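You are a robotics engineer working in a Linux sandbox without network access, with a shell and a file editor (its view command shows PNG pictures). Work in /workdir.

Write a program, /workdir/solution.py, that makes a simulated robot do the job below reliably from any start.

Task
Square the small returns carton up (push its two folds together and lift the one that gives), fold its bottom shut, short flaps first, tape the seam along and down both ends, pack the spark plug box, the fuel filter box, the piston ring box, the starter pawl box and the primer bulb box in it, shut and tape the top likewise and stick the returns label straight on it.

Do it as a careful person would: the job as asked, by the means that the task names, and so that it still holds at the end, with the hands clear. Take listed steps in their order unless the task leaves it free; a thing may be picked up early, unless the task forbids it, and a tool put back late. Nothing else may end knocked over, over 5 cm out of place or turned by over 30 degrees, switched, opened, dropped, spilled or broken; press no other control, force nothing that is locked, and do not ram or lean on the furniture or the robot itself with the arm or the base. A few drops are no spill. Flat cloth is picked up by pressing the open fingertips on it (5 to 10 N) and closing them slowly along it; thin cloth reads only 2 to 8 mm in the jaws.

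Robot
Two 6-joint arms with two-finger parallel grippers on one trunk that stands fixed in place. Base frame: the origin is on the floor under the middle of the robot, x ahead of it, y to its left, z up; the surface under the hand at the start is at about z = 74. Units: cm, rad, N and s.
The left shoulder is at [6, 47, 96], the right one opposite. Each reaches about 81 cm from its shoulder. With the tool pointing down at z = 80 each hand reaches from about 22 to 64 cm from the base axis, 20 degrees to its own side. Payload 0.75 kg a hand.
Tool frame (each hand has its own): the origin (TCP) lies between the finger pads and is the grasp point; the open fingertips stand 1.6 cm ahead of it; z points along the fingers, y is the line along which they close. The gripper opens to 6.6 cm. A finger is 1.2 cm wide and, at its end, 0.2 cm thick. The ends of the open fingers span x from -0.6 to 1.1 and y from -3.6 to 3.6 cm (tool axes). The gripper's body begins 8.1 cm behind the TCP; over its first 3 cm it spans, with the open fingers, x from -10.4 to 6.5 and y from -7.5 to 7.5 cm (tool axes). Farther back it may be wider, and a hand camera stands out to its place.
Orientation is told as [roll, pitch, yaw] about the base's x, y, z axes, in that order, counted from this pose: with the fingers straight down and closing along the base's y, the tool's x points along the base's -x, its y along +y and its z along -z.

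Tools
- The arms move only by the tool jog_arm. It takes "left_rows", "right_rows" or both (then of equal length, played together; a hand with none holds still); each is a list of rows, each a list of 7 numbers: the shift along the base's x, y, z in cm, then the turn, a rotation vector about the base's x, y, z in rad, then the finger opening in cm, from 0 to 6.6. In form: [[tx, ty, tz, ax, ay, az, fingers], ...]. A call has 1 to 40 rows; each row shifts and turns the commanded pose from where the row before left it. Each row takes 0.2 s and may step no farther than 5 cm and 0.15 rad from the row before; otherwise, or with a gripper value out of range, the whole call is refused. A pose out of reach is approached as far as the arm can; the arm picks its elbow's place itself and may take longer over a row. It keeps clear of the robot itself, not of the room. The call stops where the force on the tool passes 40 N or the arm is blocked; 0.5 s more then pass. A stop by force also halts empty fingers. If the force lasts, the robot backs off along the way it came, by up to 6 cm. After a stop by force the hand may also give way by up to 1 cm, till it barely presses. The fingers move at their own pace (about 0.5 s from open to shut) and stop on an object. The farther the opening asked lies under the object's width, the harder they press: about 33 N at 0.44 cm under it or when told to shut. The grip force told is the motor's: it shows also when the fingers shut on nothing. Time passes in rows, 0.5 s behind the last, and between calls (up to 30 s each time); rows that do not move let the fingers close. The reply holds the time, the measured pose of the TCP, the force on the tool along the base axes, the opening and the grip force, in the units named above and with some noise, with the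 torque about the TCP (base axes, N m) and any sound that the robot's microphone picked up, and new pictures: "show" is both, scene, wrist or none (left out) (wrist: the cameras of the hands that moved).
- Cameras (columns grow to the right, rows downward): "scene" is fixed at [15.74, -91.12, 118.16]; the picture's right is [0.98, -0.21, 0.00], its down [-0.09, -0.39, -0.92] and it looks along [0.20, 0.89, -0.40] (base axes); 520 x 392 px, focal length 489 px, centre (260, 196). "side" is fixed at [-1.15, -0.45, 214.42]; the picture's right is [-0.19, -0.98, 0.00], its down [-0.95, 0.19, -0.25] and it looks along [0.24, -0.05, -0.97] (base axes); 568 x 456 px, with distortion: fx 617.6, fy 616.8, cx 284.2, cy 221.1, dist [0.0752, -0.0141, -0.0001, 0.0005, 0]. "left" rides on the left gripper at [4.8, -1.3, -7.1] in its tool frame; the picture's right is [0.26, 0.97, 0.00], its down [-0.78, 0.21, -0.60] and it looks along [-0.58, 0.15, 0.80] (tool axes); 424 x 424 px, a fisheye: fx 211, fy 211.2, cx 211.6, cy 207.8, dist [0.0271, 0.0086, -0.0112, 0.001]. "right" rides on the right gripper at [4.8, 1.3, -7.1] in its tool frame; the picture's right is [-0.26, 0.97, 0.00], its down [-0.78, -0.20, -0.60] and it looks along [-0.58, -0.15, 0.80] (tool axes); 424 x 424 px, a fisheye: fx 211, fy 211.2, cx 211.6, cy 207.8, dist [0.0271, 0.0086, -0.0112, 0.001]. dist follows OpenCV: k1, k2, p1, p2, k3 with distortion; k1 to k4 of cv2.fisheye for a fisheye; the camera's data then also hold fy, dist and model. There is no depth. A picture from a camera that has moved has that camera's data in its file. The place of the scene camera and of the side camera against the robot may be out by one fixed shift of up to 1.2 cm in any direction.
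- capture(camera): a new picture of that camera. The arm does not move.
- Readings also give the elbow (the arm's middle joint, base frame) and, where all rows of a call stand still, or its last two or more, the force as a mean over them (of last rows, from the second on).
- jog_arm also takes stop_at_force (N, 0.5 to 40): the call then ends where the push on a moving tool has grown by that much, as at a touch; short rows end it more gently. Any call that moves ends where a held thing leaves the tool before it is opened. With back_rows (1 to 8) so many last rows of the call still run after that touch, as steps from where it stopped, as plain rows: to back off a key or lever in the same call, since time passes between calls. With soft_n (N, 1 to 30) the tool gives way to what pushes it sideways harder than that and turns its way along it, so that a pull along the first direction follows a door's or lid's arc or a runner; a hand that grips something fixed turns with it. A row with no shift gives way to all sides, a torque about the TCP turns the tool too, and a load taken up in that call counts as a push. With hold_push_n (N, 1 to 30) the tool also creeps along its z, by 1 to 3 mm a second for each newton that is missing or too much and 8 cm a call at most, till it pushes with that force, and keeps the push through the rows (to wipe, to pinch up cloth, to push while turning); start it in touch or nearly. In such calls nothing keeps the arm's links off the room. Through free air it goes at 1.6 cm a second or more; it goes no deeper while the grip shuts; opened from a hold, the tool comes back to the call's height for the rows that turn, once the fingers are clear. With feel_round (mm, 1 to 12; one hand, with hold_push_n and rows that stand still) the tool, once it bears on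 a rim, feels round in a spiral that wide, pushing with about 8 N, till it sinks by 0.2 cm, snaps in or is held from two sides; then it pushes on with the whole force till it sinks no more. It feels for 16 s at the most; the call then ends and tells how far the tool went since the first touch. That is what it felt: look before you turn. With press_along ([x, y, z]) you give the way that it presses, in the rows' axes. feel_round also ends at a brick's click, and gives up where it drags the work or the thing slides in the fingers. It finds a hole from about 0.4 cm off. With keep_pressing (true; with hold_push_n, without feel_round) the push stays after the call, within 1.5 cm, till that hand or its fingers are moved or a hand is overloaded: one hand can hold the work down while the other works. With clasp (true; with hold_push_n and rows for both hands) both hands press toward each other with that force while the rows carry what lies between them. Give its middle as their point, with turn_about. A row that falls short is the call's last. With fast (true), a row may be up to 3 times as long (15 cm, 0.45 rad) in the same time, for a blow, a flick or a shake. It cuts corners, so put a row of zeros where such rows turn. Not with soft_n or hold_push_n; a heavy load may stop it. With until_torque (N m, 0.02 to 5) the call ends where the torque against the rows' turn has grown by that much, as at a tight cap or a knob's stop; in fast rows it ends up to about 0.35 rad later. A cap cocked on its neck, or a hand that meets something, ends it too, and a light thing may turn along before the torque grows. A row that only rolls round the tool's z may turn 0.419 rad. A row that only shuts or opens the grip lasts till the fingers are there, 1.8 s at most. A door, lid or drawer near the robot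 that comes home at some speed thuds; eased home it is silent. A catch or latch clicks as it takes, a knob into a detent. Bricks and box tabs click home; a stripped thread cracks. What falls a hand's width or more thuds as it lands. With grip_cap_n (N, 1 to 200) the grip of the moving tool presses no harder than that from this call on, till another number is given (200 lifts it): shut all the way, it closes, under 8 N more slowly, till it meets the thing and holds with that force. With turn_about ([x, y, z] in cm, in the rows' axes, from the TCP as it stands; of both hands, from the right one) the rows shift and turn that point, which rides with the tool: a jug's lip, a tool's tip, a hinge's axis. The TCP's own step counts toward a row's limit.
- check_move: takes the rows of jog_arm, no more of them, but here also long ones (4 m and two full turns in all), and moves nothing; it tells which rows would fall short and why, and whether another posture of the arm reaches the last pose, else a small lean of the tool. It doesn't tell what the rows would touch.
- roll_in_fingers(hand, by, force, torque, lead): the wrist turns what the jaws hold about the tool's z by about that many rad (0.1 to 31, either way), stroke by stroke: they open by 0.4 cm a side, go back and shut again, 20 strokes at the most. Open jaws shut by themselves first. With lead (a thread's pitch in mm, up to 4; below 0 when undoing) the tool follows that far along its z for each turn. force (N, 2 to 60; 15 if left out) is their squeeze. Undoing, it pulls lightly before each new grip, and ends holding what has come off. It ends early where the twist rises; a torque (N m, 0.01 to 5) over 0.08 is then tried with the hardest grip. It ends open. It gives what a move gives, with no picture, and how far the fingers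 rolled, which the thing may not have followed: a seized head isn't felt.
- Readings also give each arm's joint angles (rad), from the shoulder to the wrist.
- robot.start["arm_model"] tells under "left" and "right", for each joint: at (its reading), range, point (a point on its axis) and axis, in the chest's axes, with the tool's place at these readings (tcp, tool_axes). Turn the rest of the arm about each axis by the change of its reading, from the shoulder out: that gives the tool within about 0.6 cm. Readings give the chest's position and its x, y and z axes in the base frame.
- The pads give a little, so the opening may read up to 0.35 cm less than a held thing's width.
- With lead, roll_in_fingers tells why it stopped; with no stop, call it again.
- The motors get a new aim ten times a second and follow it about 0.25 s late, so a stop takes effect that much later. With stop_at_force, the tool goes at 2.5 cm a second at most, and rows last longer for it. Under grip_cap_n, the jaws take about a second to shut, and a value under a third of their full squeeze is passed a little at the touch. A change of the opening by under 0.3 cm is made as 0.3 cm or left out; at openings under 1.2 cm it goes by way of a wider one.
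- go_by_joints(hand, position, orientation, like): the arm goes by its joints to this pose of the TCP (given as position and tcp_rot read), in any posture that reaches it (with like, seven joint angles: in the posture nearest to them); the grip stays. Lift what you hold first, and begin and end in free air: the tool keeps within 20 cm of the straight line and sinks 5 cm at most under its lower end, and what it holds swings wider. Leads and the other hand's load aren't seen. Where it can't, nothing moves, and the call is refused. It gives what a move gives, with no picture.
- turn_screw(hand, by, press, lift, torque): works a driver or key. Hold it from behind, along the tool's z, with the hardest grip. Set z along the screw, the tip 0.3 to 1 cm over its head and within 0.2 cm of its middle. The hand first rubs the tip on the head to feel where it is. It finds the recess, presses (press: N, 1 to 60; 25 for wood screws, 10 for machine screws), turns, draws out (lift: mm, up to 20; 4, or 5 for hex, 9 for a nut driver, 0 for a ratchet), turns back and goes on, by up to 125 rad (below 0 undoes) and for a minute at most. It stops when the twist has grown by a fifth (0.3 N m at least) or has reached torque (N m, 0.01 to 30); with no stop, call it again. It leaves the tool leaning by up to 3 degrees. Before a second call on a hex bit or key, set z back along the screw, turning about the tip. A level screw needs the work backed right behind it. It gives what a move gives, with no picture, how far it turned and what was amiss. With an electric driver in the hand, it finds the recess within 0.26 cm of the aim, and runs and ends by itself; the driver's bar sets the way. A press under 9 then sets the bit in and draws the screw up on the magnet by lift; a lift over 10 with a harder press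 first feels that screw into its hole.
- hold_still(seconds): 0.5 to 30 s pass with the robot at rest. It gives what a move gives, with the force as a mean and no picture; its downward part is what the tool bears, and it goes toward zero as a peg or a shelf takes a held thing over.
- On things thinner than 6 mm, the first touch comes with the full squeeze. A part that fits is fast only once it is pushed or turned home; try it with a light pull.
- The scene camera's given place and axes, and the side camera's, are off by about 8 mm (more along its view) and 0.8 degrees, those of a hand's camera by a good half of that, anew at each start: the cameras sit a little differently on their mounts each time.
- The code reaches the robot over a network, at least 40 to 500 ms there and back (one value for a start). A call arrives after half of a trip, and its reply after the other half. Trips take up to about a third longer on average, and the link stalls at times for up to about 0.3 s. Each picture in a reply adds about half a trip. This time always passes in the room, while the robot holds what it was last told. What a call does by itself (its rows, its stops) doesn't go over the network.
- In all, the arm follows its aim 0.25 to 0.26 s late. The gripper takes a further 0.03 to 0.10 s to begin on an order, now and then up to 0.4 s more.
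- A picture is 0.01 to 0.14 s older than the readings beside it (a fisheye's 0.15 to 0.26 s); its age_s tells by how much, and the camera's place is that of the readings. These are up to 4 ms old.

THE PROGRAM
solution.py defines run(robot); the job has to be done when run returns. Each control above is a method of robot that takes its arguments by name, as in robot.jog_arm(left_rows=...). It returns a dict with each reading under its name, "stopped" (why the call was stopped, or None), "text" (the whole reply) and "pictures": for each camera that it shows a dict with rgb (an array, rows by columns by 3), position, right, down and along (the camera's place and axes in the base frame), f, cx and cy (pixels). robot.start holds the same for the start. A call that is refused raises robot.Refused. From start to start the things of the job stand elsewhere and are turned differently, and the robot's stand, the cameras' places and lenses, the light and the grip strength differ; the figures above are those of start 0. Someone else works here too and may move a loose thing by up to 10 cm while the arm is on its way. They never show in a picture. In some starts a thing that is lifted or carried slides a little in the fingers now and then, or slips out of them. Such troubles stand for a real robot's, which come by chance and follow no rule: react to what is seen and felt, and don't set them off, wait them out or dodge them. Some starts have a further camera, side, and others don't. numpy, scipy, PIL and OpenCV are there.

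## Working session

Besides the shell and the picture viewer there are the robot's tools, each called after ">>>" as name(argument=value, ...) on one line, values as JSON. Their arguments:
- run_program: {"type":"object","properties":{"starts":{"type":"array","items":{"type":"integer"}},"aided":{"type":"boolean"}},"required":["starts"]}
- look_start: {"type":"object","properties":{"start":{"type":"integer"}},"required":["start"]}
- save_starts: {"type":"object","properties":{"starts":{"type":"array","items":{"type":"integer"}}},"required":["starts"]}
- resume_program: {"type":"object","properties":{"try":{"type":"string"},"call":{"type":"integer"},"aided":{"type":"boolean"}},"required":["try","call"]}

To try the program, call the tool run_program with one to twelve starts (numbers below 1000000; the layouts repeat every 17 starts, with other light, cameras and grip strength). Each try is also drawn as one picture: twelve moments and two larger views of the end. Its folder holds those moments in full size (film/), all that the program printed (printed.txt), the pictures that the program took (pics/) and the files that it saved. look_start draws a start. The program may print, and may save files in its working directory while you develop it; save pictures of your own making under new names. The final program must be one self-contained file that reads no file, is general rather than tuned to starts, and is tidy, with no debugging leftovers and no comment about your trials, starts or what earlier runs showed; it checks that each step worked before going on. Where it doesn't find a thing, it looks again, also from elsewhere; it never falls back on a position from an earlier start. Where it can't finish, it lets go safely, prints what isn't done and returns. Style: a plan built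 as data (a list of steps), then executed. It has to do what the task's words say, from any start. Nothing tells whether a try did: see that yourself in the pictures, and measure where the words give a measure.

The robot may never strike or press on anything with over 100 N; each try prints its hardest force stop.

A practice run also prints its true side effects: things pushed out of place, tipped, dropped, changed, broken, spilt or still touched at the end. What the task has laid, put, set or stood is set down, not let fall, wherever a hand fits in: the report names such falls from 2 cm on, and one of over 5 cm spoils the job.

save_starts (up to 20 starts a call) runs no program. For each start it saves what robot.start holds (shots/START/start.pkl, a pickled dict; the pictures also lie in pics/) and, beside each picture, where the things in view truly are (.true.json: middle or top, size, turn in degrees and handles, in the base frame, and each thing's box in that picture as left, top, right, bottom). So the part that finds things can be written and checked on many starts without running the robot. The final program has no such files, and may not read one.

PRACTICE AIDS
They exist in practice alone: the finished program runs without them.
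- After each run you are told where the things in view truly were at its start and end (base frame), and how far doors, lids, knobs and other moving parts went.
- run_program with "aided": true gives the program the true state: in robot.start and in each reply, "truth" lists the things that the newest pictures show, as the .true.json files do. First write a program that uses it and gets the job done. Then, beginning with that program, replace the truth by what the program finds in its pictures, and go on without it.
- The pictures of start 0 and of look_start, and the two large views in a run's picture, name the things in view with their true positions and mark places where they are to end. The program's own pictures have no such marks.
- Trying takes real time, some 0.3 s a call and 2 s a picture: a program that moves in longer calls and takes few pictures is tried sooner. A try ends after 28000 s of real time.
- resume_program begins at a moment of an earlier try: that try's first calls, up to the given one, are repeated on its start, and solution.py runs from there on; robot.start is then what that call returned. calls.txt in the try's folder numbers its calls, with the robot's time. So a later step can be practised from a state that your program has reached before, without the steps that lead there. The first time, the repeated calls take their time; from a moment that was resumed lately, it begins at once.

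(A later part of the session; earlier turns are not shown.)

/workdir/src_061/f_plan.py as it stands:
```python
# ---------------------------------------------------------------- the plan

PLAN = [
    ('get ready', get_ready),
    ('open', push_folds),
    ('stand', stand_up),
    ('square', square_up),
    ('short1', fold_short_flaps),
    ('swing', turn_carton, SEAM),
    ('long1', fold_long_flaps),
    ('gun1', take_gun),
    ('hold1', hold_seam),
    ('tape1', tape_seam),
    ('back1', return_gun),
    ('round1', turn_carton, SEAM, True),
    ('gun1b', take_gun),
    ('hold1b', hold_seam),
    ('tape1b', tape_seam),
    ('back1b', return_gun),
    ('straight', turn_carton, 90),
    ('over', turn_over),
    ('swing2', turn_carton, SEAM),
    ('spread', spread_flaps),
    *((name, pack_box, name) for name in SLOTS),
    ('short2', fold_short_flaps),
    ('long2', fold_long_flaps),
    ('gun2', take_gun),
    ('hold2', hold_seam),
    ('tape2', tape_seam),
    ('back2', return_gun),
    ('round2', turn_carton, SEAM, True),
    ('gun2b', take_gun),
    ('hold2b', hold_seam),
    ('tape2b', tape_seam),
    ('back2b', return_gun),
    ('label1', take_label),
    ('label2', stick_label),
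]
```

```bash
cd /workdir && sed -n 401,780p src/e_steps.py; cat src/f_plan.py
```

```text
    """Bends the long top flaps outward, to make room for a hand in the carton."""
    H = job.hands
    for goal in (-60, -70, -80):
        c = job.carton
        H.swing(**{hand: (*within_reach(hand, p + 6 * EZ, R), 0) for hand, (p, R, _) in on_long_flaps(c, 0, 3, 22, True).items()})
        H.settle(**on_long_flaps(c, 0, 3, 22, True))
        H.follow([on_long_flaps(c, angle, 0, 22, True) for angle in np.linspace(0, goal, 7)], step=1.0, wait=1)
        H.follow([on_long_flaps(c, angle, 0.5, 22, True) for angle in (-35, -10)], step=1.5)
        H.move(**{hand: within_reach(hand, H[hand].aim[0] + 8 * EZ, H[hand].aim[1]) for hand in HANDS})
        job.park()
        c.flaps.update({('front', 1): -28, ('back', 1): -28})
        c = job.look('front', 'back')
        if max(c.flaps['front', 1], c.flaps['back', 1]) < -18:
            return
    raise Failed('the long flaps do not stay bent outward')


# ---------------------------------------------------------------- taping

GUN_HELD = (ROLLER - GUN_GRASP) * vec(1, -1, -1), np.diag([1.0, -1, -1])  # the roller's place and the gun's axes in the hand


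def gun_axes(travel, lean):
    """The gun nose down, its handle leaning so far the way that it travels."""
    nose, side = -EZ * cosd(lean) - travel * sind(lean), EZ * sind(lean) - travel * cosd(lean)
    return np.column_stack([nose, side, np.cross(nose, side)])


def holding(job, roller, axes):
    """The right hand's pose that puts the gun's roller at this place."""
    p, R = job.held
    return roller - axes @ R.T @ p, axes @ R.T


def rearing(job, place, share):
    """The gun on its way from lying at a place to standing on its nose, which rests on the table all the while."""
    p, G = lying(place, TABLE + GUN_HALF)
    rim = p + G @ (ROLLER - GUN_HALF * EZ)
    rim = rim - share * max(0, rim[0] - 66) * EX
    G = between((rim, rot(G[:, 0], job.gun_tilt) @ G), (rim, gun_axes(heading(165), 40)), share)[1]
    return holding(job, vec(rim[0], rim[1], TABLE + ROLLER_RADIUS * norm(G[:2, 2])) + GUN_HALF * G[:, 2], G)


def gun_aloft(job, place):
    p, G = lying(place, TABLE + GUN_HALF)
    nose = p + G @ ROLLER
    return holding(job, vec(min(nose[0] - 8, 58), nose[1] + 2, 84), gun_axes(heading(150), 5))


def check_gun(job):
    """Measures how the gun now lies in the hand."""
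    job.held = job.eyes.held_gun(job.held, job.carton.panels())


def show_gun(job):
    job.hands.settle(right=holding(job, vec(50, -24, 94), gun_axes(heading(125), -10)), step=2.5, turn=0.08, tolerance=0.3)
    check_gun(job)


def take_gun(job):
    """Takes the gun by its handle, with the wrist bent back as the taping needs it, and rears it up on its nose to lift it."""
    H = job.hands

    def grasp():
        job.held = GUN_HELD
        for job.gun_tilt in range(25):
            at, R = rearing(job, job.eyes.places['tape gun'], 0)
            if all(-2.98 < inverse('right', at - back * R[:, 2], R, bent=True)[0][3] - H['right'].offset[3] < 0 for back in (0, 6, 14)):
                return at, R
        raise Failed('the tape gun lies out of reach')

    def approach():
        at, R = grasp()
        return (at - 14 * R[:, 2], R, OPEN), (at - 6 * R[:, 2], R, 4.2)

    if not any(job.reach_for('tape gun', 'right', True, approach) for _ in range(4)):
        raise Failed('the tape gun does not lie still')
    at, R = grasp()
    H.settle(right=(at - 0.6 * R[:, 2], R), step=1.5)
    H.move(right=(at,), wait=1)
    job.take('tape gun', 'right', GUN_WIDTH)
    H['right'].load = GUN_MASS / 2, job.held[0] * 0.45
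    H.move(right=[rearing(job, job.taken.place, share) for share in np.linspace(0.1, 1, 10)], step=1.5, turn=0.06, wait=1)
    H['right'].load = GUN_MASS, job.held[0] * 0.45
    H.move(right=gun_aloft(job, job.taken.place), step=2, turn=0.06)
    show_gun(job)


def return_gun(job):
    """Stands the gun on its nose and lowers it to where it lay."""
    H, home = job.hands, job.gun_home
    show_gun(job)
    H.settle(right=gun_aloft(job, home), step=2.5, turn=0.08, tolerance=0.3)
    p, R = rearing(job, home, 1)
    H.move(right=(p + 2 * EZ, R), step=2, turn=0.06)
    H.move(right=(p, R), step=0.6)
    H['right'].load = GUN_MASS / 2, job.held[0] * 0.45
    H.move(right=[rearing(job, home, share) for share in np.linspace(0.9, 0, 10)], step=1.5, turn=0.06, wait=1)
    job.release(5.0, home)
    H.move(right=(H['right'].aim[0] - 14 * H['right'].aim[1][:, 2],), wait=1)
    job.eyes.still_there('tape gun', 'right')
    job.park('right')


def hold_seam(job):
    """The left fingertips press both long flaps shut, toward the seam's near end."""
    H, c = job.hands, job.carton
    R = tool(leaning(-c.seam, 35), x=c.seam)
    at = c.top + 8.3 * c.seam + 0.25 * EZ
    H.swing(left=(at + 9 * EZ, R, OPEN))
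    H.settle(left=(at + 6.5 * EZ,))
    H.move(left=(at - 2.2 * EZ,), step=0.8, wait=1)


class Roller:
    """Steers the gun's roller in the seam's plane: s along the seam from its middle, h above the carton's top."""

    def __init__(self, job):
        self.job, self.hands, self.top, self.seam, self.across = job, job.hands, job.carton.top, job.carton.seam, job.carton.across
        self.snug = job.hands['right'].opening
        self.aside = 0.0

    def pose(self, s, h, lean):
        return holding(self.job, self.top + s * self.seam + h * EZ + self.aside * self.across, gun_axes(self.seam, lean))

    def where(self):
        p, R = self.hands['right'].pose
        d = p + R @ self.job.held[0] - self.top
        return vec(d @ self.seam, d[2], d @ self.across)

    def go(self, *points, step=0.5):
        self.hands.move(right=[self.pose(*point) for point in points], step=step, turn=0.05, wait=1)
        return self.where()

    def steer(self, *points):
        """A move in touch, after which the aim is shifted against the roller's drift from the seam."""
        s, h, off = self.go(*points)
        self.aside = np.clip(self.aside - 0.7 * off, -2, 2)
        return vec(s, h)

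    def press(self, face, way, lean, bends, slide=vec(0, 0)):
        """Presses the roller on a face, with the arm giving way by more and more cm, until the tape is heard to stick; tells the aim that does it."""
        aim, bend, depth = face, 0, 0
        self.hands.heard('rip')
        for k, wanted in enumerate(bends):
            depth += wanted - bend
            aim = face + depth * way + k * slide
            bend = (aim - self.steer((*aim, lean))) @ way
            if self.hands.heard('rip') or self.hands['right'].opening > self.snug + 0.04:
                break
        return aim


def roll_tape(job):
    """Rolls the tape up the far end and along the seam to beyond its middle, and cuts it off."""
    H, roller = job.hands, Roller(job)
    end, r = LONG / 2 + BOARD, ROLLER_RADIUS
    H.settle(right=roller.pose(-end - 5, 6, -15), step=2, turn=0.06, tolerance=0.3)
    check_gun(job)
    H.move(right=roller.pose(-end - 6, 0, -40), step=2, turn=0.06)
    H.settle(right=roller.pose(-end - 3, -3.6, -57), step=1.5, turn=0.06, tolerance=0.3)
    roller.aside = -0.5
    for h in (-4.4, -2.4, -0.5):
        roller.go((-end - r - 0.8, h + 0.6, -57))
        s, h = roller.press(vec(-end - r, h), vec(1, 0), -57, (1.1, 1.4, 1.7, 2.0), vec(0, -0.1))
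        roller.go((-end - r - 0.8, h, -57))
    roller.aside = -0.5
    roller.go((-end - r - 0.5, 2, -50), (-end + 0.6, 2.4, -8))
    check_gun(job)
    roller.go((-end + 0.6, 2.2, -8))
    s, h = roller.press(vec(-end + 0.6, r), vec(0, -1), -8, (1.4, 1.8, 2.2))
    h -= 0.9
    for s in (-8, -4, 2.2):
        roller.steer((s, h, -7))
    H.move(right=[roller.pose(2.2, 4, -6), roller.pose(-9, 6, -8)], step=1.0, turn=0.06)
    H.shift(left=5 * EZ, step=1.0)
    job.park('left')
    job.carton.flaps.update({(wall, job.carton.up): 90 for wall in WALLS})


def taped_halves(job):
    """Looks at the seam from both its ends: which spots of its far half and of its near half are taped."""
    c = job.look()
    shut, sprung = (folded(folded(c, ('front', c.up), angle), ('back', c.up), angle) for angle in (90, 50))
    if job.eyes.rather(sprung, shut):
        job.carton = sprung
        return [False], [False]
    job.carton, z = shut, leaning(heading(100), 45)
    job.hands.swing(right=(*within_reach('right', c.top - LONG / 2 * c.seam - 20 * z, tool(z, x=-EZ)), OPEN))
    views = job.eyes.views()
    return job.eyes.taped(views, c, -1), job.eyes.taped(views, c, 1)


def tape_seam(job):
    """Tapes the seam from its far end, turns the carton half round and does so again, till no spot is seen bare."""
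    turn_carton(job, SEAM)
    for attempt in range(7):
        far, near = (all(spots[:8 if attempt > 3 else 9]) for spots in taped_halves(job))
        if far and near:
            return
        if far:
            turn_carton(job, SEAM, half_round=True)
        take_gun(job)
        hold_seam(job)
        roll_tape(job)
        return_gun(job)
    raise Failed('the tape does not stick all along the seam')


# ---------------------------------------------------------------- packing

# For each box: its place along the seam, and across it from the carton's middle.
SLOTS = {'spark plug box': (1.9, -2.6), 'fuel filter box': (-3.5, -3.2), 'piston ring box': (-5.4, 4.2), 'starter pawl box': (5.2, 3.8),
         'primer bulb box': (-0.1, 4.9)}


def on_box(job, name, turn, tilt, roll):
    """The hand's pose on a box. The fingers lean along the box, turned so far, so that the cameras will clear the carton."""
    size = BOXES[name]
    p, axes = lying(job.eyes.places[name] + turn * EZ, TABLE + size[2])
    way, depth = axes[:, 0], min(1.6, size[2] - 0.6 - 3 * abs(sind(roll)))
    return p - depth * EZ + way * max(0, 4.2 - abs(SLOTS[name][1])) * 0.7, rot(way, roll) @ tool(leaning(way, tilt), x=-way)


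def best_grasp(job, name):
    """How a box is best taken: the turn, tilt and roll of the hand, the bend of its wrist and its opening."""
    hand, size = hand_for(job.eyes.places[name]), BOXES[name]
    others, options = job.eyes.solids(but=[name]) + job.eyes.obstacles()[:1] + list(job.carton.panels().values()), []
    for side, skew, tilt, roll, bent in itertools.product(range(0, 360, 90 if size[0] < 1.1 * size[1] else 180), (0, -9, 9), (24, 18, 30), (0, -8, 8), (False, True)):
        at, R = on_box(job, name, side + skew, tilt, roll)
        qs, margins = zip(*(job.hands[hand].joints_for(at + up, R, bent=bent) for up in (0, 4 * EZ, 9 * EZ, -11 * R[:, 2])))
        readings = np.array(qs) - job.hands[hand].offset
        ease = min(*margins, (readings - LOW).min(), (HIGH - readings).min(), np.abs(readings[:, 4]).min() - 0.2, 1.3 - np.abs(np.diff(qs, axis=0)).max(), 0.12)
        for spare in (2.0, 1.3) * int(ease > -0.1):
            wide = min(OPEN, size[0 if side % 180 else 1] + spare)
            room = min(clearance(hand, qs, hand_points(wide), others).min(), 1.2)
            odd = abs(skew) / 25 + abs(tilt - 24) / 40 + abs(roll) / 20 + 0.3 * bent - spare / 4
            options.append((12 * ease + room + min(room, 0.4) - odd, (side + skew, tilt, roll), bent, wide))
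    if not options:
        raise Failed('the %s lies out of reach' % name)
    return hand, *max(options)[1:]


def take_box(job, name):
    """Takes a box from the table and lifts it. Tells the hand's tilt on it and the box's middle in the hand."""
    H = job.hands

    def approach():
        at, R = on_box(job, name, *grasp)
        return (*within_reach(hand, at - 11 * R[:, 2], R), OPEN), (at + 3.5 * EZ, R, wide)

    for _ in range(4):
        hand, grasp, bent, wide = best_grasp(job, name)
        if job.reach_for(name, hand, bent, approach):
            break
    else:
        raise Failed('the %s does not lie still' % name)
    (at, R), box = on_box(job, name, *grasp), KINDS[name].shape(job.eyes.places[name])['box']
    H.move(**{hand: [(at + 2.6 * EZ, R), (at,)]}, step=1.2, wait=1)
    if H[hand].error[2] > 0.8:
        raise Failed('the fingers do not get down beside the %s' % name)
    H.settle(**{hand: ()})
    job.take(name, hand, BOXES[name][0 if round(grasp[0] / 90) % 2 else 1])
    H[hand].cargo = (box.corners() - at) @ R
    H.move(**{hand: within_reach(hand, at + 9 * EZ, R)})
    return grasp[1], R.T @ (box.p - at)


def return_box(job):
    """Sets the box in the hand down where it was taken."""
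    H, (_, hand, width, place, (at, R), bent) = job.hands, job.taken
    H.swing(**{hand: within_reach(hand, at + 9 * EZ, R)}, bent=bent)
    H.move(**{hand: (at + 0.2 * EZ, R)}, step=1.2, wait=1)
    job.release(width + 1.3, place)
    H.move(**{hand: within_reach(hand, at + 9 * EZ, R)})


def pack_box(job, name):
    """Takes a box and sets it down in its slot on the carton's floor."""
    if name not in job.eyes.places:
        return
    tilt, inside = take_box(job, name)
    H, c, hand, size, (s, t) = job.hands, job.carton, job.taken.hand, BOXES[name], SLOTS[name]
    far, slot = np.sign(t) * c.across, c.p + s * c.seam + t * c.across
    R = rot(c.across, 3.3 * s) @ tool(leaning(far, tilt), x=-far)
    at = vec(*slot[:2], FLOOR + size[2] / 2 + abs(sind(3.3 * s)) * size[1] / 2 + 0.3) - R @ inside
    way_out = [within_reach(hand, at + 3.5 * EZ - back * R[:, 2], R) for back in (1, 9, 18)]
    H.swing(**{hand: way_out[2]})
    H.settle(**{hand: way_out[1]})
    H.move(**{hand: [way_out[0], (at, R)]}, step=1.2, wait=1)
    if not job.holds() or H[hand].error[2] > 1.2:
        raise Failed("the %s does not get down to the carton's floor" % name)
    job.release(job.taken.width + 0.9)
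    H.move(**{hand: way_out}, step=2, wait=1)
    seen = job.eyes.packed(hand, c, name, vec(*slot[:2], azimuth(c.across)))
    if not seen and job.eyes.spot(name, job.eyes.survey(SURVEY)):
        raise Failed('the %s lies outside the carton' % name)
    job.park()
    job.look()


# ---------------------------------------------------------------- the label

def take_label(job):
    """Pinches the end of the label that stands out from the feeder, and peels it off upward."""
    H = job.hands

    def pinch():
        p, axes = lying(job.eyes.places['label'], FEEDER_TOP)
        way = axes[:, 0]
        return p - LABEL[0] / 2 * way, way, tool(leaning(way, 65), x=np.cross(way, EZ))

    def approach():
        end, _, R = pinch()
        return [(end - 7 * R[:, 2] + 3 * EZ, R, OPEN)]

    if not any(job.reach_for('label', 'left', True, approach) for _ in range(4)):
        raise Failed('the label does not lie still')
    end, way, R = pinch()
    H.settle(left=(end - 2 * way, R, 2.5))
    H.settle(left=(end + PINCH * way,), step=1.0, tolerance=0.1)
    job.take('label', 'left', 0)
    H.move(left=(end + PINCH * way + 5 * EZ,), step=0.7, wait=1)
    H.move(left=(end + PINCH * way + 12 * EZ,), step=1.0, wait=1)
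    H['left'].cargo = np.array([R.T @ ((LABEL[0] - PINCH) * way - 6 * EZ) + side * LABEL[1] / 2 * EX for side in (-1, 1)])
    place = job.eyes.label(job.taken.place, FEEDER_TOP, 'left')
    if place is not None:
        job.release(OPEN, place)
        raise Failed('the label stays on its feeder')


def label_place(c):
    """The label's middle, on the near half of the top, and the way to its free end."""
    return c.top - 3.4 * c.across, -c.seam


def dab(job, s):
    """The right fingertips press on the label, so far from its middle toward its free end."""
    H, (middle, way) = job.hands, label_place(job.carton)
    p, R = middle + s * way + 0.25 * EZ, tool(leaning(-way, 25), x=way)
    H.settle(right=(p + 1.8 * EZ, R, 4.5), tolerance=0.3)
    H.move(right=(p - 0.8 * EZ,), step=0.6, wait=1)


def lay_label(job):
    """Lays the label lengthwise on the top, and lets go of it while the right hand holds its free end down."""
    H, c = job.hands, job.look()
    middle, way = label_place(c)
    at, R = middle - (LABEL[0] / 2 - PINCH) * way, tool(leaning(way, 80), x=np.cross(way, EZ))
    H.swing(left=(at + 9 * EZ + way, R), bent=True)
    H.swing(right=(middle + 8 * EZ + 9 * way - 4 * c.across, tool(leaning(heading(75), 30), x=-EZ), OPEN))
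    H.settle(left=(at + 5.8 * EZ + way, R))
    aside, turn = job.eyes.held_label(way)
    at, R = at - aside * np.cross(EZ, way), rot(EZ, -turn) @ R
    H.settle(left=(at + 5.8 * EZ + way, R))
    H.move(left=[(at + 4.3 * EZ + way,), (at + 3 * EZ + 0.5 * way,), (at + 1.8 * EZ + 0.2 * way,)], step=0.5, wait=1)
    dab(job, 4.3)
    H.shift(right=2.3 * EZ)
    dab(job, 2)
    H.move(left=(at + 2.6 * EZ + 0.2 * way,), step=0.5)
    job.release(1.6)
    H.move(left=(at + 2.6 * EZ - 4 * way,), step=0.4, wait=1)
    H.shift(left=6 * EZ - 2 * way)
    job.park('left')


def press_label(job):
    """Presses the rest of the label down, and looks whether it lies straight on the top."""
    H, c = job.hands, job.carton
    for s in (0.2, -1.6, -3.3, -4.9):
        H.shift(right=2.3 * EZ)
        dab(job, s)
    H.shift(right=7 * EZ)
    job.park('right')
    middle, way = label_place(job.look())
    x = job.eyes.label(vec(*middle[:2], azimuth(way)), c.top[2] + 0.1)
    if x is None or abs(wrap(x[2] - azimuth(way))) > 8:
        raise Failed('the label does not lie straight on the top')


# ---------------------------------------------------------------- the plan

# Each step: what it does, how often it may be tried, its function and that function's arguments.
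PLAN = [
    ('find the things', 2, get_ready),
    ('push the flat carton open', 2, push_folds),
    ('stand it bottom up', 1, stand_up),
    ('square it up', 3, square_up),
    ('fold the short bottom flaps', 3, fold_short_flaps),
    ('turn it for the taping', 3, turn_carton, SEAM),
    ('fold the long bottom flaps', 3, fold_long_flaps),
    ('tape the bottom seam', 5, tape_seam),
    ('turn the carton over', 3, turn_over),
    ('turn it for the packing', 3, turn_carton, SEAM),
    ('spread the long top flaps', 3, spread_flaps),
    *(('pack the ' + name, 5, pack_box, name) for name in SLOTS),
    ('fold the short top flaps', 3, fold_short_flaps),
    ('fold the long top flaps', 3, fold_long_flaps),
    ('tape the top seam', 5, tape_seam),
    ('turn it for the label', 3, turn_carton, SEAM),
    ('peel the label off', 4, take_label),
    ('lay the label on the top', 2, lay_label),
    ('press the label down', 1, press_label),
]


def stand_back(job):
    """After a mishap: draws both hands back, puts down the gun or a box that one of them holds, and parks them."""
    H = job.hands
    if job.taken and not job.holds():
        job.release(job.taken.width + 1, job.taken.place)
    H.move(step=1.5, **{hand: within_reach(hand, H[hand].aim[0] - 3 * H[hand].aim[1][:, 2] + 5 * EZ, H[hand].aim[1]) for hand in HANDS})
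    if job.taken and job.taken.name == 'tape gun':
        job.park('left')
        return_gun(job)
    elif job.taken and job.taken.name in BOXES:
        return_box(job)
    job.park(*('right',) if job.taken else HANDS)


def let_go(job):
    """Leaves the work with both hands empty and clear of it."""
    for _ in range(3):
        try:
            stand_back(job)
            if job.taken:
                at, R = job.taken.pose
                job.hands.swing(left=(at + 8 * EZ, R), bent=True)
                job.hands.move(left=(at + 2 * EZ,), step=1.0)
                job.release(2.5, job.taken.place)
                stand_back(job)
            return
        except Failed as trouble:
            print('While letting go: %s.' % trouble)


def execute(job, what, tries, step, *arguments):
    """Does a step, and after a mishap stands back, looks and does it again. Tells whether it is done."""
    for attempt in range(tries):
        try:
            if attempt:
                stand_back(job)
                if job.carton and not job.taken:
                    job.look()
            step(job, *arguments)
            return True
        except Failed as trouble:
            print('Trying to %s: %s.' % (what, trouble))
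    return False


def run(robot):
    job = Job(robot)
    for k, step in enumerate(PLAN):
        if not execute(job, *step):
            let_go(job)
            print('Not done: %s.' % '; '.join(what for what, *_ in PLAN[k:]))
            return
    print('The carton is packed, taped and labelled.')
```

```bash
cd /workdir && cat dev/aid.py; cat dev/v9.py; ls runs | tail -16
```

```text
import pickle, glob, os, time, traceback
np.set_printoptions(precision=1, suppress=True, linewidth=250)
MOCK = False
class Log:
    calls = 0; step = ''; views = {}; looks = []; notes = []; last_views = []; near = {}; file = None; truth = {}
def log(*a):
    if MOCK:
        if Log.loud: print(*a)
        return
    if Log.file is None: Log.file = open('log.txt', 'w')
    print(*a, file=Log.file, flush=True)
def note(*a):
    t = ' '.join(map(str, a)); Log.notes.append(t); log('  *', t)
def names(r): return {t['name'].replace('small returns ', ''): t for t in r.get('truth') or []}
_call = Hands.call
def call(self, name, **a):
    Log.calls += 1
    try: r = _call(self, name, **a)
    except Failed as e: note('REFUSED', name, str(e)[:120]); raise
    Log.last = r if 'left_tcp_rot' in r else {**Log.last, **r}; Log.truth = names(r)
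    if name in ('jog_arm', 'go_by_joints', 'hold_still'):
        s = []
        for h in HANDS:
            if h + '_rows' in a or a.get('hand') == h:
                A = self[h]; (p, R), (q, S) = A.aim, A.pose
                s.append('%s%s e%s r%.0f F%s o%.2f' % (h[0], q, q - p, math.degrees(norm(rotvec(S @ R.T))), np.round(A.force).astype(int), A.opening))
        extra = [l for l in r['text'].split('\n') if not l.startswith(('time', 'left_', 'right_', 'chest', 'left joints', 'right joints', 'truth', 'stops so far', 'stopped in'))]
        log('#%d t%.0f' % (Log.calls, r['time']), name[:3], ' '.join(s), r['stopped'] or '', ' | '.join(extra)[:200])
        odd = [l for l in extra if l and (not l.startswith('heard') or set(re.findall('[a-z]+', l)) - {'heard', 'rip', 'snap'})]
        if r['stopped'] or odd: note('#%d' % Log.calls, (r['stopped'] or '')[:60], ' | '.join(odd)[:80])
    return r
Hands.call = call
_solve = Hands.solve
def solve(self, hand, pose, near):
    q, m = inverse(hand, *pose, near)
    if m < 0 or np.abs(q - near).max() > 0.7: log('WARN', hand, pose[0], 'margin %.2f' % m, near, q)
    return _solve(self, hand, pose, near)
Hands.solve = solve
_swing = Hands.swing
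def swing(self, *a, **k):
    Log.rooms = []; t = time.process_time(); r = _swing(self, *a, **k)
    if len(Log.rooms) > 1: log('   detour', len(Log.rooms), '%.1f -> %.1f' % (Log.rooms[0], max(Log.rooms)), '%.1fs' % (time.process_time() - t))
    if max(Log.rooms) < -0.5: note('tight swing %.1f' % max(Log.rooms))
    return r
_room = Hands.room
def room(self, *a):
    Log.rooms.append(_room(self, *a)); return Log.rooms[-1]
Hands.room = room
Hands.swing = swing

def views(self, *hands):
    out, Log.last_views = [], []
    for h in hands or HANDS:
        if MOCK: continue
        H = self.hands; pic = H.call('capture', camera=h)['pictures'][h]; out.append(View(H[h], H[HANDS[h == 'left']], pic))
        Log.views[Log.calls] = dict(step=Log.step, hand=h, picture={k: v for k, v in pic.items() if k != 'rgb'}, arms={k: pack(H[k]) for k in HANDS}, truth=Log.truth, mat=self.mat,
                                    carton=pack(Log.job.carton), held=Log.job.held, sum=int(pic['rgb'].sum()))
        Log.last_views.append(Log.calls); log('#%d view %s' % (Log.calls, h))
    return out
Eyes.views = views
def seen():
    T = {}
    for n in Log.last_views: T.update(Log.views[n]['truth'])
    return T
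def true_carton(c, T):
    c = copy.deepcopy(c); seam0 = azimuth(c.seam)
    if len([n for n in T if n.startswith('carton') and 'leaflet' not in n]) < 4: return None
    for w in ('left', 'right', 'back'):
        t = T.get('carton %s wall' % w)
        if t and c.angle > 30:
            if (np.array(t['centre']) - c.p) @ c.wall(w)[1] < 0: c = c.facing(seam0 + 180)
            break
    ang = [t['now'] if 'back' not in n else 180 - t['now'] for n, t in T.items() if n.endswith(' wall')]
    if ang: c.angle = float(np.mean(ang))
    for w in WALLS:
        for e, en in ((-1, 'bottom'), (1, 'top')):
            t = T.get('carton %s %s flap' % (w, en))
            if t: c.flaps[w, e] = t['now']
    p0, R0 = c.p, c.R
    def res(x):
        c.p, c.R = p0 + x[:3], turned(x[3:]) @ R0; r = list(x * 1e-3); P = c.panels()
        for w in WALLS:
            t = T.get('carton %s wall' % w)
            if t: r += list(P[w].p - t['centre'])
            for e, en in ((-1, 'bottom'), (1, 'top')):
                t = T.get('carton %s %s flap' % (w, en))
                if t: r += list(c.flap(w, e)[0] - t['pivot']) + list(P[w, e].p - t['centre'])
        return r
    r = least_squares(res, np.zeros(6)); res(r.x)
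    return c.facing(seam0)
def tell(c): return '%s az%.1f a%.1f tilt%.0f %s' % (c.p, azimuth(c.R[:, 0]), c.angle, math.degrees(math.acos(min(1, abs(c.R[2, 2])))), ' '.join('%s%s%d' % (w[0], 'bt'[e > 0], a) for (w, e), a in c.flaps.items() if abs(a) > 2))
_find_carton = find_carton
def find_carton(views, c, flaps, *a, **k):
    if MOCK: return c, 0.5
    r, s = _find_carton(views, c, flaps, *a, **k); t = true_carton(r, seen())
    Log.looks.append(dict(kind='carton', step=Log.step, views=Log.last_views, guess=pack(c), flaps=flaps, found=pack(r), support=s, true=pack(t)))
    log('   SEEN', tell(r), 'support %.2f' % s, '\n   TRUE', t and tell(t), '\n   GUESS', tell(c))
    if t:
        e = (r.p - t.p - Log.shift)[:2]; dy = wrap(azimuth(r.seam) - azimuth(t.seam)); df = max([r.flaps[f] - t.flaps[f] for f in flaps], key=abs, default=0)
        if flaps or abs(t.angle - 90) > 4: Log.notes.append(('a%.0f' % t.angle) * (abs(t.angle - 90) > 4) + ''.join('/%.0f' % t.flaps[f] for f in flaps))
        if norm(e) > 0.5 or abs(dy) > 2.5 or abs(r.angle - t.angle) > 4 or abs(df) > 4: note('MISSEEN', e, 'yaw%.0f ang%.0f flap%.0f s%.2f' % (dy, r.angle - t.angle, df, s))
    return r, s
def true_gun(T, prior):
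    t = T.get('red tape gun')
    if not t or 'handles' not in t: return None
    c = np.array(t['centre'], float); h = np.array(t['handles'][0], float)
    def res(x):
        G = turned(x) @ prior
        return [*((c + G @ vec(-9.34, -1.70, 0) - h) / 0.05), (math.degrees(math.acos(np.clip(G[2, 2], -1, 1))) - t.get('tilt', 0)) / 0.3,
                wrap(azimuth(G[:, 0]) - t['yaw']) / 0.3 * math.hypot(G[0, 0], G[1, 0]), *(x / 0.5)]
    return c + Log.shift, turned(least_squares(res, vec(0.01, 0.01, 0.01)).x) @ prior
_find_held_gun = find_held_gun
def find_held_gun(views, pose, held, around):
    if MOCK: return held, 0.5
    r, s = _find_held_gun(views, pose, held, around); q, S = pose; t = true_gun(seen(), S @ r[1])
    t = t and (S.T @ (t[0] + t[1] @ ROLLER - q), S.T @ t[1])
    Log.looks.append(dict(kind='gun', step=Log.step, views=Log.last_views, guess=held, pose=pose, found=r, support=s, true=t, around=pack(Log.job.carton)))
    f = lambda h: h and '%s %s' % (h[0], np.degrees(rotvec(h[1] * vec(1, -1, -1))))
    log('   HELD', f(r), 'support %.2f' % s, 'true', f(t))
    if t and norm(t[0] - r[0]) > 0.5 or s < 0.33: note('GUN MISSEEN', t and r[0] - t[0], 's%.2f' % s)
    if norm(r[0] - held[0]) > 1.3: note('gun slid', r[0] - held[0])
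    return (t if t and TRUE_GUN else r), s
Log.shift = np.zeros(3)
TRUE_NAME = {'tape gun': 'red tape gun', 'label': 'returns label'}
def thing_error(name, x, T):
    if name == 'flat carton':
        t = T.get('carton back wall'); return t and vec(*(flat_carton(x).panels()['back'].p - t['centre'] - Log.shift)[:2], wrap(x[2] - azimuth(-np.array(t['axis'])), 180))
    t = T.get(TRUE_NAME.get(name, name))
    return t and vec(*(x[:2] - t['centre'][:2] - Log.shift[:2]), wrap(x[2] - t['yaw'] - 90 * (name == 'label'), 90 if name[:2] in ('pi', 'pr') else 180))
_still = Eyes.still_there
def still_there(self, name, *hands):
    if MOCK: return True
    old = self.places[name]; r = _still(self, name, *hands); e = thing_error(name, self.places[name], seen())
    Log.looks.append(dict(kind='thing', name=name, step=Log.step, views=Log.last_views, guess=old, found=self.places[name], places=dict(self.places)))
    log('   THING', name, old, '->', self.places[name], 'error', e)
    if e is not None and (norm(e[:2]) > 0.4 or abs(e[2]) > 3): note('THING MISSEEN', name, e)
    if not r: note('moved', name[:6], self.places[name] - old)
    return r
Eyes.still_there = still_there
_redness = Eyes.redness
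def redness(self, *a):
    if MOCK: return 0.1, -0.5
    r = _redness(self, *a); log('   redness', r)
    if r[0] - r[1] < 0.4: note('red %.2f %.2f' % tuple(r))
    return r
Eyes.redness = redness
_refit = Kind.refit
def refit(self, *a):
    r = _refit(self, *a)
    if len(a) > 2: log('   refit support %.2f' % r[1])
    return r
Kind.refit = refit
def after_ready(job):
    T = {}
    for v in Log.views.values(): T.update(v['truth'])
    E = {n: thing_error(n, x, T) for n, x in job.eyes.places.items()}
    if E.get('tape gun') is not None: Log.shift = vec(*np.median([e[:2] for e in E.values() if e is not None], axis=0), 0)
    log('   mat', job.eyes.mat, 'shift', Log.shift, job.eyes.places, E, {h: (np.degrees(job.hands[h].offset), job.hands[h].mount[3:], job.hands[h].foot) for h in HANDS})
    note('mat', job.eyes.mat[:2].round(), *['MIS %s %s' % (n, e - Log.shift) for n, e in E.items() if e is not None and (norm((e - Log.shift)[:2]) > 0.4 or abs(e[2]) > 3)])
_go = Roller.go
def go(self, *points, **k):
    m = _go(self, *points, **k); job = self.job
    if MOCK: return m
    line = '     cmd %s aside %.1f kin %s Mz %.2f' % (np.array(points[-1]), self.aside, np.round(m, 2).tolist(), job.hands['right'].pose[1][:, 2] @ Log.last['right_moment'])
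    if TRACE:
        job.eyes.views('left'); T = seen(); t = true_gun(T, job.hands['right'].pose[1] @ job.held[1]); c = true_carton(job.carton, T)
        if t and c: d = t[0] + t[1] @ ROLLER - c.top - Log.shift; line += ' true %s carton moved %s %.1f' % (np.round([d @ c.seam, d[2], d @ c.across], 2).tolist(), c.p + Log.shift - job.carton.p, azimuth(c.seam) - azimuth(job.carton.seam))
    log(line)
    return m
Roller.go = go

def key(r): return '%08.2f_%s' % (r['time'], '_'.join('%.0f' % v for v in (*r['left_position'], *r['right_position'])))
def pack(v):
    if isinstance(v, Taken): return ('@T', *v)
    if type(v).__name__ in globals() and type(v) is globals()[type(v).__name__] and hasattr(v, '__dict__'):
        return ('@', type(v).__name__, {k: pack(x) for k, x in v.__dict__.items() if k not in ('robot', 'obstacles')})
    if isinstance(v, dict): return {k: pack(x) for k, x in v.items()}
    if isinstance(v, list): return [pack(x) for x in v]
    return copy.deepcopy(v)
def unpack(v):
    if isinstance(v, tuple) and v and isinstance(v[0], str) and v[0] == '@T': return Taken(*v[1:])
    if isinstance(v, tuple) and len(v) == 3 and isinstance(v[0], str) and v[0] == '@':
        o = object.__new__(globals()[v[1]]); o.__dict__.update({k: unpack(x) for k, x in v[2].items()}); return o
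    if isinstance(v, dict): return {k: unpack(x) for k, x in v.items()}
    if isinstance(v, list): return [unpack(x) for x in v]
    return v
def thaw(job, state):
    robot = job.hands.robot; fresh = {h: job.hands[h].__dict__ for h in HANDS}
    job.__dict__.update(unpack(state).__dict__); job.hands.robot = robot; job.hands.obstacles = job.obstacles; job.eyes.hands = job.hands
    for h, a in job.hands.arms.items():
        for k, v in fresh[h].items(): a.__dict__.setdefault(k, v)
        a.read(robot.start)
SHORT_NAMES = 'ready open stand square short1 swing1 long1 tape1 over swing2 spread spark fuel piston starter primer short2 long2 tape2 swing3 label1 label2 label3'.split()
assert len(SHORT_NAMES) == len(PLAN)
def failed_init(self, *a):
    Exception.__init__(self, *a); log('   RAISED #%d' % Log.calls, a, ' < '.join('%s:%d' % (f.name, f.lineno) for f in traceback.extract_stack()[-2:-8:-1]))
Failed.__init__ = failed_init
def traced(cls, name, show=lambda r: r, loud=lambda r: False):
    old = getattr(cls, name)
    def new(*a, **k):
        t = time.process_time(); r = old(*a, **k); log('   %s ->' % name, show(r), '%.1fs' % (time.process_time() - t))
        if loud(r): note(name, show(r))
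        return r
    setattr(cls, name, staticmethod(new) if name == 'taped' else new)
if 'mock' not in __import__('sys').argv[0]:
    traced(Eyes, 'rather'); traced(Eyes, 'held_label', np.array, lambda r: abs(r[0]) > 0.5 or abs(r[1]) > 3); traced(Eyes, 'label'); traced(Eyes, 'packed', loud=lambda r: not r); traced(Eyes, 'spot')
_halves = taped_halves
def taped_halves(job):
    r = _halves(job); f = lambda s: ''.join('.#'[bool(b)] for b in s); t = f(r[0][::-1]) + '|' + f(r[1]); log('-- halves', t, 'call', Log.calls)
    if t != '.|.': Log.notes.append(t.replace('#' * 9, 'ok'))
    return r
def run(robot):
    Log.last = robot.start; done = -1; job = Job(robot)
    if robot.start['time'] > 0.5:
        fs = sorted(glob.glob('/workdir/state/*.pkl'), key=lambda f: (f.split('/')[-1][9:-4] != key(robot.start)[9:], abs(float(f.split('/')[-1][:8]) - robot.start['time']), -os.path.getmtime(f)))
        state, name, Log.calls, Log.shift = pickle.load(open(fs[0], 'rb'))
        print('resumed after', name, fs[0].split('/')[-1] == key(robot.start) + '.pkl')
        thaw(job, state); done = SHORT_NAMES.index({'spark plug box': 'spark'}.get(name, name))
    Log.hands = job.hands; Log.job = job; Log.sent0 = {h: job.hands[h].sent for h in HANDS}; out = []
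    for name, step in list(zip(SHORT_NAMES, PLAN))[done + 1:]:
        Log.step, Log.notes = name, []
        try:
            if not execute(job, *step):
                out.append('\nGAVE UP %s #%d: %s' % (name, Log.calls, '; '.join(Log.notes)[:500])); let_go(job); break
        except Exception as e:
            log(traceback.format_exc()); out.append('\nCRASHED %s #%d: %r %s' % (name, Log.calls, e, '; '.join(Log.notes)[:500])); break
        if name == 'ready' and not MOCK: after_ready(job)
        if MOCK: Log.notes += ['%s%.1f' % kv for kv in Log.near.items() if kv[1] < 1.5]; Log.near = {}
        else:
            job.hands.call('hold_still', seconds=0.5)
            pickle.dump((pack(job), name, Log.calls, Log.shift), open('/workdir/state/%s.pkl' % key(Log.last), 'wb'))
        log('== %s: call %d t%.0f' % (name, Log.calls, Log.last['time']))
        if Log.notes: out.append('%s[%s]' % (name[:7], '; '.join(Log.notes)[:400]))
        if name == STOP: break
    print(' '.join(out), 'END %s #%d t%.0f' % (name, Log.calls, Log.last['time']))
    if not MOCK: pickle.dump((Log.views, Log.looks, Log.shift), open('views.pkl', 'wb'))
_best_grasp = best_grasp
def best_grasp(job, name):
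    t = time.process_time(); r = _best_grasp(job, name); log('   grasp', r, '%.1fs' % (time.process_time() - t))
    if MOCK and (r[1][0] % 90 or r[1][1] != 24 or r[1][2] or r[2]): note(*r[1], 'B' * r[2])
    return r
# the last left views of each 059 run, cropped on the carton
exec(open('/workdir/dev/vload.py').read())
def unpack(v):
    if isinstance(v, tuple) and v and isinstance(v[0], str) and v[0] == "@T": return v
    if isinstance(v, tuple) and len(v) == 3 and isinstance(v[0], str) and v[0] == '@':
        o = object.__new__(globals()[v[1]]); o.__dict__.update({k: unpack(x) for k, x in v[2].items()}); return o
    if isinstance(v, dict): return {k: unpack(x) for k, x in v.items()}
    if isinstance(v, list): return [unpack(x) for x in v]
    return v
class Run:
    def __init__(s, run, start):
        s.d = '/workdir/runs/%03d_start%d' % (run, start); V, s.looks, s.shift = pickle.load(open(s.d + '/views.pkl', 'rb')); s.V = V
        s.files = {}
        fs = sorted(glob.glob(s.d + '/pics/*_left.png') + glob.glob(s.d + '/pics/*_right.png'))
        sums = {int(cv2.imread(f).sum()): f for f in fs}
        for n, v in V.items(): s.files[n] = sums.get(v['sum'])
    def view(s, n):
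        v = s.V[n]; arms = unpack(v['arms']); h = v['hand']
        return View(arms[h], arms[HANDS[h == 'left']], {**v['picture'], 'rgb': cv2.imread(s.files[n])[..., ::-1]})
    def of(s, step): return [n for n, v in s.V.items() if v['step'] == step]
def strip(v, c, part, k=9, half=5):
    """rectified picture of the top (part 0) or an end wall (+1 near / -1 far), seam running left-right"""
    t = np.arange(-half * k, half * k)[:, None, None] / k
    if part == 0: s = np.arange(-12 * k, 12 * k)[None, :, None] / k; P = c.top + s * c.seam + t * c.across
    else:
        h = np.arange(-1 * k, 8 * k)[None, :, None] / k; m, out, along, _ = [w for w in (c.wall('left'), c.wall('right')) if w[1] @ c.seam * part > 0][0]
        P = m + out * BOARD + (RIM - h) * EZ + t * along * np.sign(along @ c.across)
    im = np.exp(sample(v.tone, v.project(P))) - 10
    im = im * (150 / np.median(im[..., 0]))
    return np.uint8(np.clip(im, 0, 255))[..., ::-1]
def carton_looks(r, step): return [l for l in r.looks if l['kind'] == 'carton' and l['step'] == step]
061_start7
062_start1
062_start20
062_start26
063_start34
063_start36
063_start38
063_start39
063_start40
063_start42
063_start44
063_start46
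063_start47
063_start48
063_start49
063_start50
```

```bash
cd /workdir && cp -r src src_063 && cat runs/063_start38/printed.txt | cut -c1-900; grep -n "HELD\|RAISED\|== \|halves" runs/063_start38/log.txt | tail -22 | cut -c1-200; tail -45 runs/063_start38/log.txt | cut -c1-210 | head -30
```

```text
Trying to pack the starter pawl box: the starter pawl box does not get down to the carton's floor.
Trying to pack the starter pawl box: the starter pawl box does not get down to the carton's floor.
ready[mat [42.  6.]] stand[a73] square[a97] short1[/89/86; /91/93] long1[/53/50] tape1[ok|###......; ok|ok] spread[/-23/-17; /-31/-28] short2[/93/94] long2[/53/50] 
CRASHED tape2 #734: ValueError("axes don't match array") ok|####.....; GUN MISSEEN [ 0.1 -0.4  0.3] s0.49; gun slid [ 0.8 -0.8  0.9]; ##.######|ok END tape2 #734 t1479
472:== swing2: call 341 t732
501:== spread: call 363 t777
533:== spark: call 384 t810
564:== fuel: call 404 t844
597:== piston: call 426 t879
616:   RAISED #438 ("the starter pawl box does not get down to the carton's floor",) pack_box:1883 < execute:2036 < run:2275 < <module>:74 < _run_code:88 < _run_module_as_main:203
647:   RAISED #458 ("the starter pawl box does not get down to the carton's floor",) pack_box:1883 < execute:2036 < run:2275 < <module>:74 < _run_code:88 < _run_module_as_main:203
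693:== starter: call 489 t996
724:== primer: call 509 t1028
741:== short2: call 522 t1080
756:== long2: call 533 t1130
765:-- halves .|. call 537
792:   HELD [20.1  3.4 -0.9] [-0.8 -0.8  0.1] support 0.46 true [20.2  3.3 -1.1] [-3.  -0.7  0.3]
800:   HELD [20.1  3.4 -1. ] [-0.8 -0.7  0.3] support 0.48 true [20.2  3.4 -0.9] [ 0.1 -0.7  0.3]
827:   HELD [20.2  2.9 -0.6] [-0.  -1.6 -1.3] support 0.46 true [20.2  2.9 -0.8] [-1.7 -1.1 -1.4]
845:   HELD [20.2  3.2 -1.2] [ 0.1  0.1 -0.8] support 0.46 true [20.1  3.6 -1.2] [-0.2  0.3  0.6]
870:-- halves #########|####..... call 612
935:   HELD [21.   2.6 -1. ] [-1.  -0.3 -2.2] support 0.49 true [20.8  3.  -1.3] [-1.3  0.4 -0.6]
945:   HELD [20.9  3.2 -1.3] [-1.   0.3 -0.4] support 0.50 true [20.9  3.2 -1.3] [-0.5  0.4 -0.3]
972:   HELD [21.9  3.  -0.7] [-1.  -1.4 -1. ] support 0.50 true [21.8  3.2 -0.7] [ 0.3 -1.  -0.3]
989:   HELD [21.7  3.4 -1.1] [-0.7 -0.2 -0.2] support 0.49 true [21.7  3.4 -0.9] [ 2.  -0.   0.4]
1014:-- halves ##.######|######### call 715
#732 t1479 jog r[ 55.4 -28.5 113.1] e[-0.   0.1 -0.2] r1 F[ 6 -1 -5] o2.16  
#733 view left
#734 view right
Traceback (most recent call last):
  File "solution.py", line 2275, in run
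    if not execute(job, *step):
           ~~~~~~~^^^^^^^^^^^^
  File "solution.py", line 2036, in execute
    step(job, *arguments)
    ~~~~^^^^^^^^^^^^^^^^^
  File "solution.py", line 1794, in tape_seam
    take_gun(job)
    ~~~~~~~~^^^^^
  File "solution.py", line 1677, in take_gun
    show_gun(job)
    ~~~~~~~~^^^^^
  File "solution.py", line 1648, in show_gun
    check_gun(job)
    ~~~~~~~~~^^^^^
  File "solution.py", line 1643, in check_gun
    job.held = job.eyes.held_gun(job.held, job.carton.panels())
               ~~~~~~~~~~~~~~~~~^^^^^^^^^^^^^^^^^^^^^^^^^^^^^^^
  File "solution.py", line 1159, in held_gun
    found, support = find_held_gun(self.views(), self.hands['right'].pose, held, around)
                     ~~~~~~~~~~~~~^^^^^^^^^^^^^^^^^^^^^^^^^^^^^^^^^^^^^^^^^^^^^^^^^^^^^^
  File "solution.py", line 2167, in find_held_gun
    r, s = _find_held_gun(views, pose, held, around); q, S = pose; t = true_gun(seen(), S @ r[1])
           ~~~~~~~~~~~~~~^^^^^^^^^^^^^^^^^^^^^^^^^^^
  File "solution.py", line 1013, in find_held_gun
    x, support, _ = best_fit(views, model, starts, (0.4, 0.12, 0.35, 1.5, 3, 1.2), is_gun, 0.33, list(gun_parts(*held)), (1, 0.5, 0.25, 0.1))
```

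```bash
cd /workdir && grep -n "HELD\|RAISED\|== \|halves" runs/063_start50/log.txt | tail -14 | cut -c1-200; n=$(grep -n "Traceback" runs/063_start50/log.txt | head -1 | cut -d: -f1); sed -n "$((n-62)),$((n))p" runs/063_start50/log.txt | cut -c1-190
```

```text
520:== tape1: call 369 t801
554:== over: call 395 t857
569:== swing2: call 405 t875
583:== spread: call 415 t897
619:== spark: call 440 t936
651:== fuel: call 461 t969
683:== piston: call 482 t1007
713:== starter: call 501 t1043
747:== primer: call 524 t1080
778:== short2: call 548 t1184
795:== long2: call 561 t1235
804:-- halves .|. call 565
829:   HELD [20.3  3.7 -1.5] [-0.1 -0.1  0.6] support 0.43 true [20.4  3.8 -1.5] [-1.1  0.2  1. ]
837:   HELD [20.4  3.6 -1.4] [-0.  -0.4  0.4] support 0.45 true [20.4  3.6 -1.6] [-0.5  0.3  0.6]
-- halves .|. call 565
#566 t1238 jog r[ 44.7 -17.8 112.2] e[-0.1 -0.3 -0.2] r0 F[-3 -3 -1] o6.59  
#567 t1240 go_ r[ 48.7 -14.5 114.9] e[4.  3.  2.5] r31 F[-4 -2 -2] o6.59  
#568 t1244 jog r[ 47.6 -30.3  89.7] e[ 0.1 -0.3  0.3] r1 F[-6 -2 -1] o6.59  
#569 view right
   refit support 0.60
   THING tape gun [ 53.  -25.9   7.9] -> [ 53.  -26.    8.1] error [ 0.  -0.1  0.1]
#570 t1246 jog r[ 47.5 -29.1  81.6] e[0.1 0.1 0.2] r0 F[1 0 2] o4.18  
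#571 t1247 jog r[ 47.2 -29.1  81.2] e[-0.2  0.1 -0.1] r0 F[0 0 2] o4.18  
#572 t1248 jog r[ 47.4 -29.3  81.3] e[ 0.1 -0.1 -0.1] r0 F[0 0 0] o4.18  
#573 t1249 jog r[ 47.1 -29.2  81.4] e[-0.3 -0.1 -0. ] r1 F[ 0  0 -3] o4.18  
#574 view right
   refit support 0.59
   THING tape gun [ 53.  -26.    8.1] -> [ 53.  -26.    8.3] error [ 0.  -0.1  0.3]
#575 t1251 jog r[ 47.4 -28.6  76.2] e[0.  0.1 0.2] r0 F[2 0 2] o4.18  
#576 t1252 jog r[ 47.3 -28.6  76. ] e[-0.   0.   0.1] r0 F[0 0 2] o4.18  
#577 t1253 jog r[ 47.2 -28.6  75.4] e[-0.1  0.   0. ] r0 F[1 1 2] o4.18  
#578 t1255 jog r[ 47.2 -28.6  75.4] e[-0.1 -0.  -0. ] r0 F[ 3  0 12] o2.25  
#579 t1264 jog r[ 55.6 -27.2  92.9] e[-0.1  0.   0.1] r1 F[1 1 0] o2.20  
#580 t1265 jog r[ 55.6 -27.2  93. ] e[-0.1  0.   0.1] r1 F[1 0 1] o2.20  
#581 t1268 jog r[ 60.2 -26.2 103.9] e[-0.1 -0.1 -0.5] r1 F[ 0 -1 -7] o2.18  
#582 t1270 jog r[ 55.5 -28.5 112.7] e[ 0.1  0.  -0.6] r1 F[ 7  0 -5] o2.18  
#583 t1271 jog r[ 55.5 -28.5 113.5] e[0.  0.  0.2] r0 F[ 1  0 -8] o2.18  
#584 view left
#585 view right
   HELD [20.3  3.7 -1.5] [-0.1 -0.1  0.6] support 0.43 true [20.4  3.8 -1.5] [-1.1  0.2  1. ]
#586 t1274 jog l[35.3  8.8 94.2] e[ 0.1 -0.1  0.4] r1 F[-2  3  0] o6.55  
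#587 t1275 jog l[35.2  8.9 91.2] e[ 0.  0. -0.] r0 F[0 0 2] o6.55  
#588 t1278 jog l[36.   8.1 85. ] e[ 0.8 -0.8  2.4] r3 F[-4  8 24] o6.43  
#589 t1280 jog r[ 54.1 -18.4 109.6] e[-0.1 -0.   0.3] r0 F[-4 -2 -4] o2.18  
#590 t1281 jog r[ 54.2 -18.4 109.3] e[-0.1 -0.  -0. ] r0 F[ 0  0 -2] o2.18  
#591 view left
#592 view right
   HELD [20.4  3.6 -1.4] [-0.  -0.4  0.4] support 0.45 true [20.4  3.6 -1.6] [-0.5  0.3  0.6]
#593 t1284 jog r[ 58.4 -25.1  97.9] e[-0.2  0.1 -0. ] r1 F[-5 -1 -2] o2.18  
#594 t1286 jog r[ 59.4 -26.3  91. ] e[ 0.6 -0.9  1.9] r3 F[-1 -5  8] o2.30  heard: rip
#595 t1287 jog r[ 59.5 -26.6  90.7] e[ 0.8 -1.2  1.6] r3 F[ 6 -8 15] o2.30  heard: rip
#596 t1288 jog r[ 59.5 -26.6  90.7] e[ 0.8 -1.2  1.5] r3 F[  8 -13  22] o2.29  
#597 t1290 jog r[ 59.2 -26.1  90.1] e[ 0.4 -0.6  0.9] r1 F[ 11 -15  24] o2.30  
#598 t1291 jog r[ 58.4 -25.7  90.1] e[ 0.6 -0.9  1.1] r1 F[ 18 -14  17] o2.32  
     cmd [-13.3  -3.8 -57. ] aside -0.5 kin [-14.4, -2.74, 0.08] Mz -0.29
#599 t1293 jog r[ 56.7 -22.8  89.6] e[-0.1  0.4  1.2] r2 F[ 10 -11  25] o2.57  heard: rip
     cmd [-11.4  -4.4 -57. ] aside -0.5 kin [-11.15, -3.42, -0.37] Mz -0.38
#600 t1294 jog r[ 57.3 -23.4  88.8] e[-0.7  1.3  0.4] r2 F[  0 -10  25] o2.39  
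     cmd [-13.3  -4.4 -57. ] aside -0.2 kin [-12.01, -4.11, -0.75] Mz -0.19
#601 t1296 jog r[ 56.7 -23.3  88.9] e[-1.2  1.4 -2. ] r4 F[ 9 -4  2] o2.45  heard: rip, rip
     cmd [-13.3  -1.8 -57. ] aside -0.2 kin [-11.73, -4.06, -1.8] Mz -0.43
#602 t1298 jog r[ 56.3 -22.5  89.1] e[-0.6  0.6 -1.2] r2 F[  8 -10  16] o2.54  
     cmd [-11.4  -2.4 -57. ] aside -0.2 kin [-10.78, -3.9, -1.12] Mz -0.51
#603 t1300 jog r[ 57.3 -22.3  89. ] e[-1.4  2.  -1.3] r4 F[-2 -6 17] o2.54  
     cmd [-13.3  -2.4 -57. ] aside 0.5 kin [-11.05, -3.75, -0.87] Mz -0.22
#604 t1302 jog r[ 56.8 -22.2  89.2] e[-1.9  2.  -3.7] r6 F[ 8 -2 -4] o2.52  
     cmd [-13.3   0.1 -57. ] aside 0.5 kin [-10.97, -3.83, -1.89] Mz -0.53
#605 t1304 jog r[ 56.7 -22.1  89.2] e[-1.   0.5 -3.1] r5 F[  9 -10   7] o2.54  
     cmd [-11.4  -0.5 -57. ] aside 0.5 kin [-10.71, -3.91, -1.09] Mz -0.65
#606 t1306 jog r[ 57.5 -21.7  89.1] e[-1.8  2.1 -3.1] r6 F[-3 -6  9] o2.54  
     cmd [-13.3  -0.5 -57. ] aside 1.3 kin [-10.85, -3.79, -0.91] Mz -0.30
#607 t1314 jog r[ 48.5 -11.1 100.1] e[-2.2  2.5 -5.1] r9 F[ 1 -2 -8] o2.50  
#608 t1316 jog r[ 47.3  -9.4 101.6] e[-2.2  2.5 -5.1] r9 F[ 1 -3 -8] o2.47  
     cmd [-10.8   2.4  -8. ] aside -0.5 kin [-8.76, -2.67, -3.72] Mz -0.21
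#609 view left
#610 view right
Traceback (most recent call last):
```

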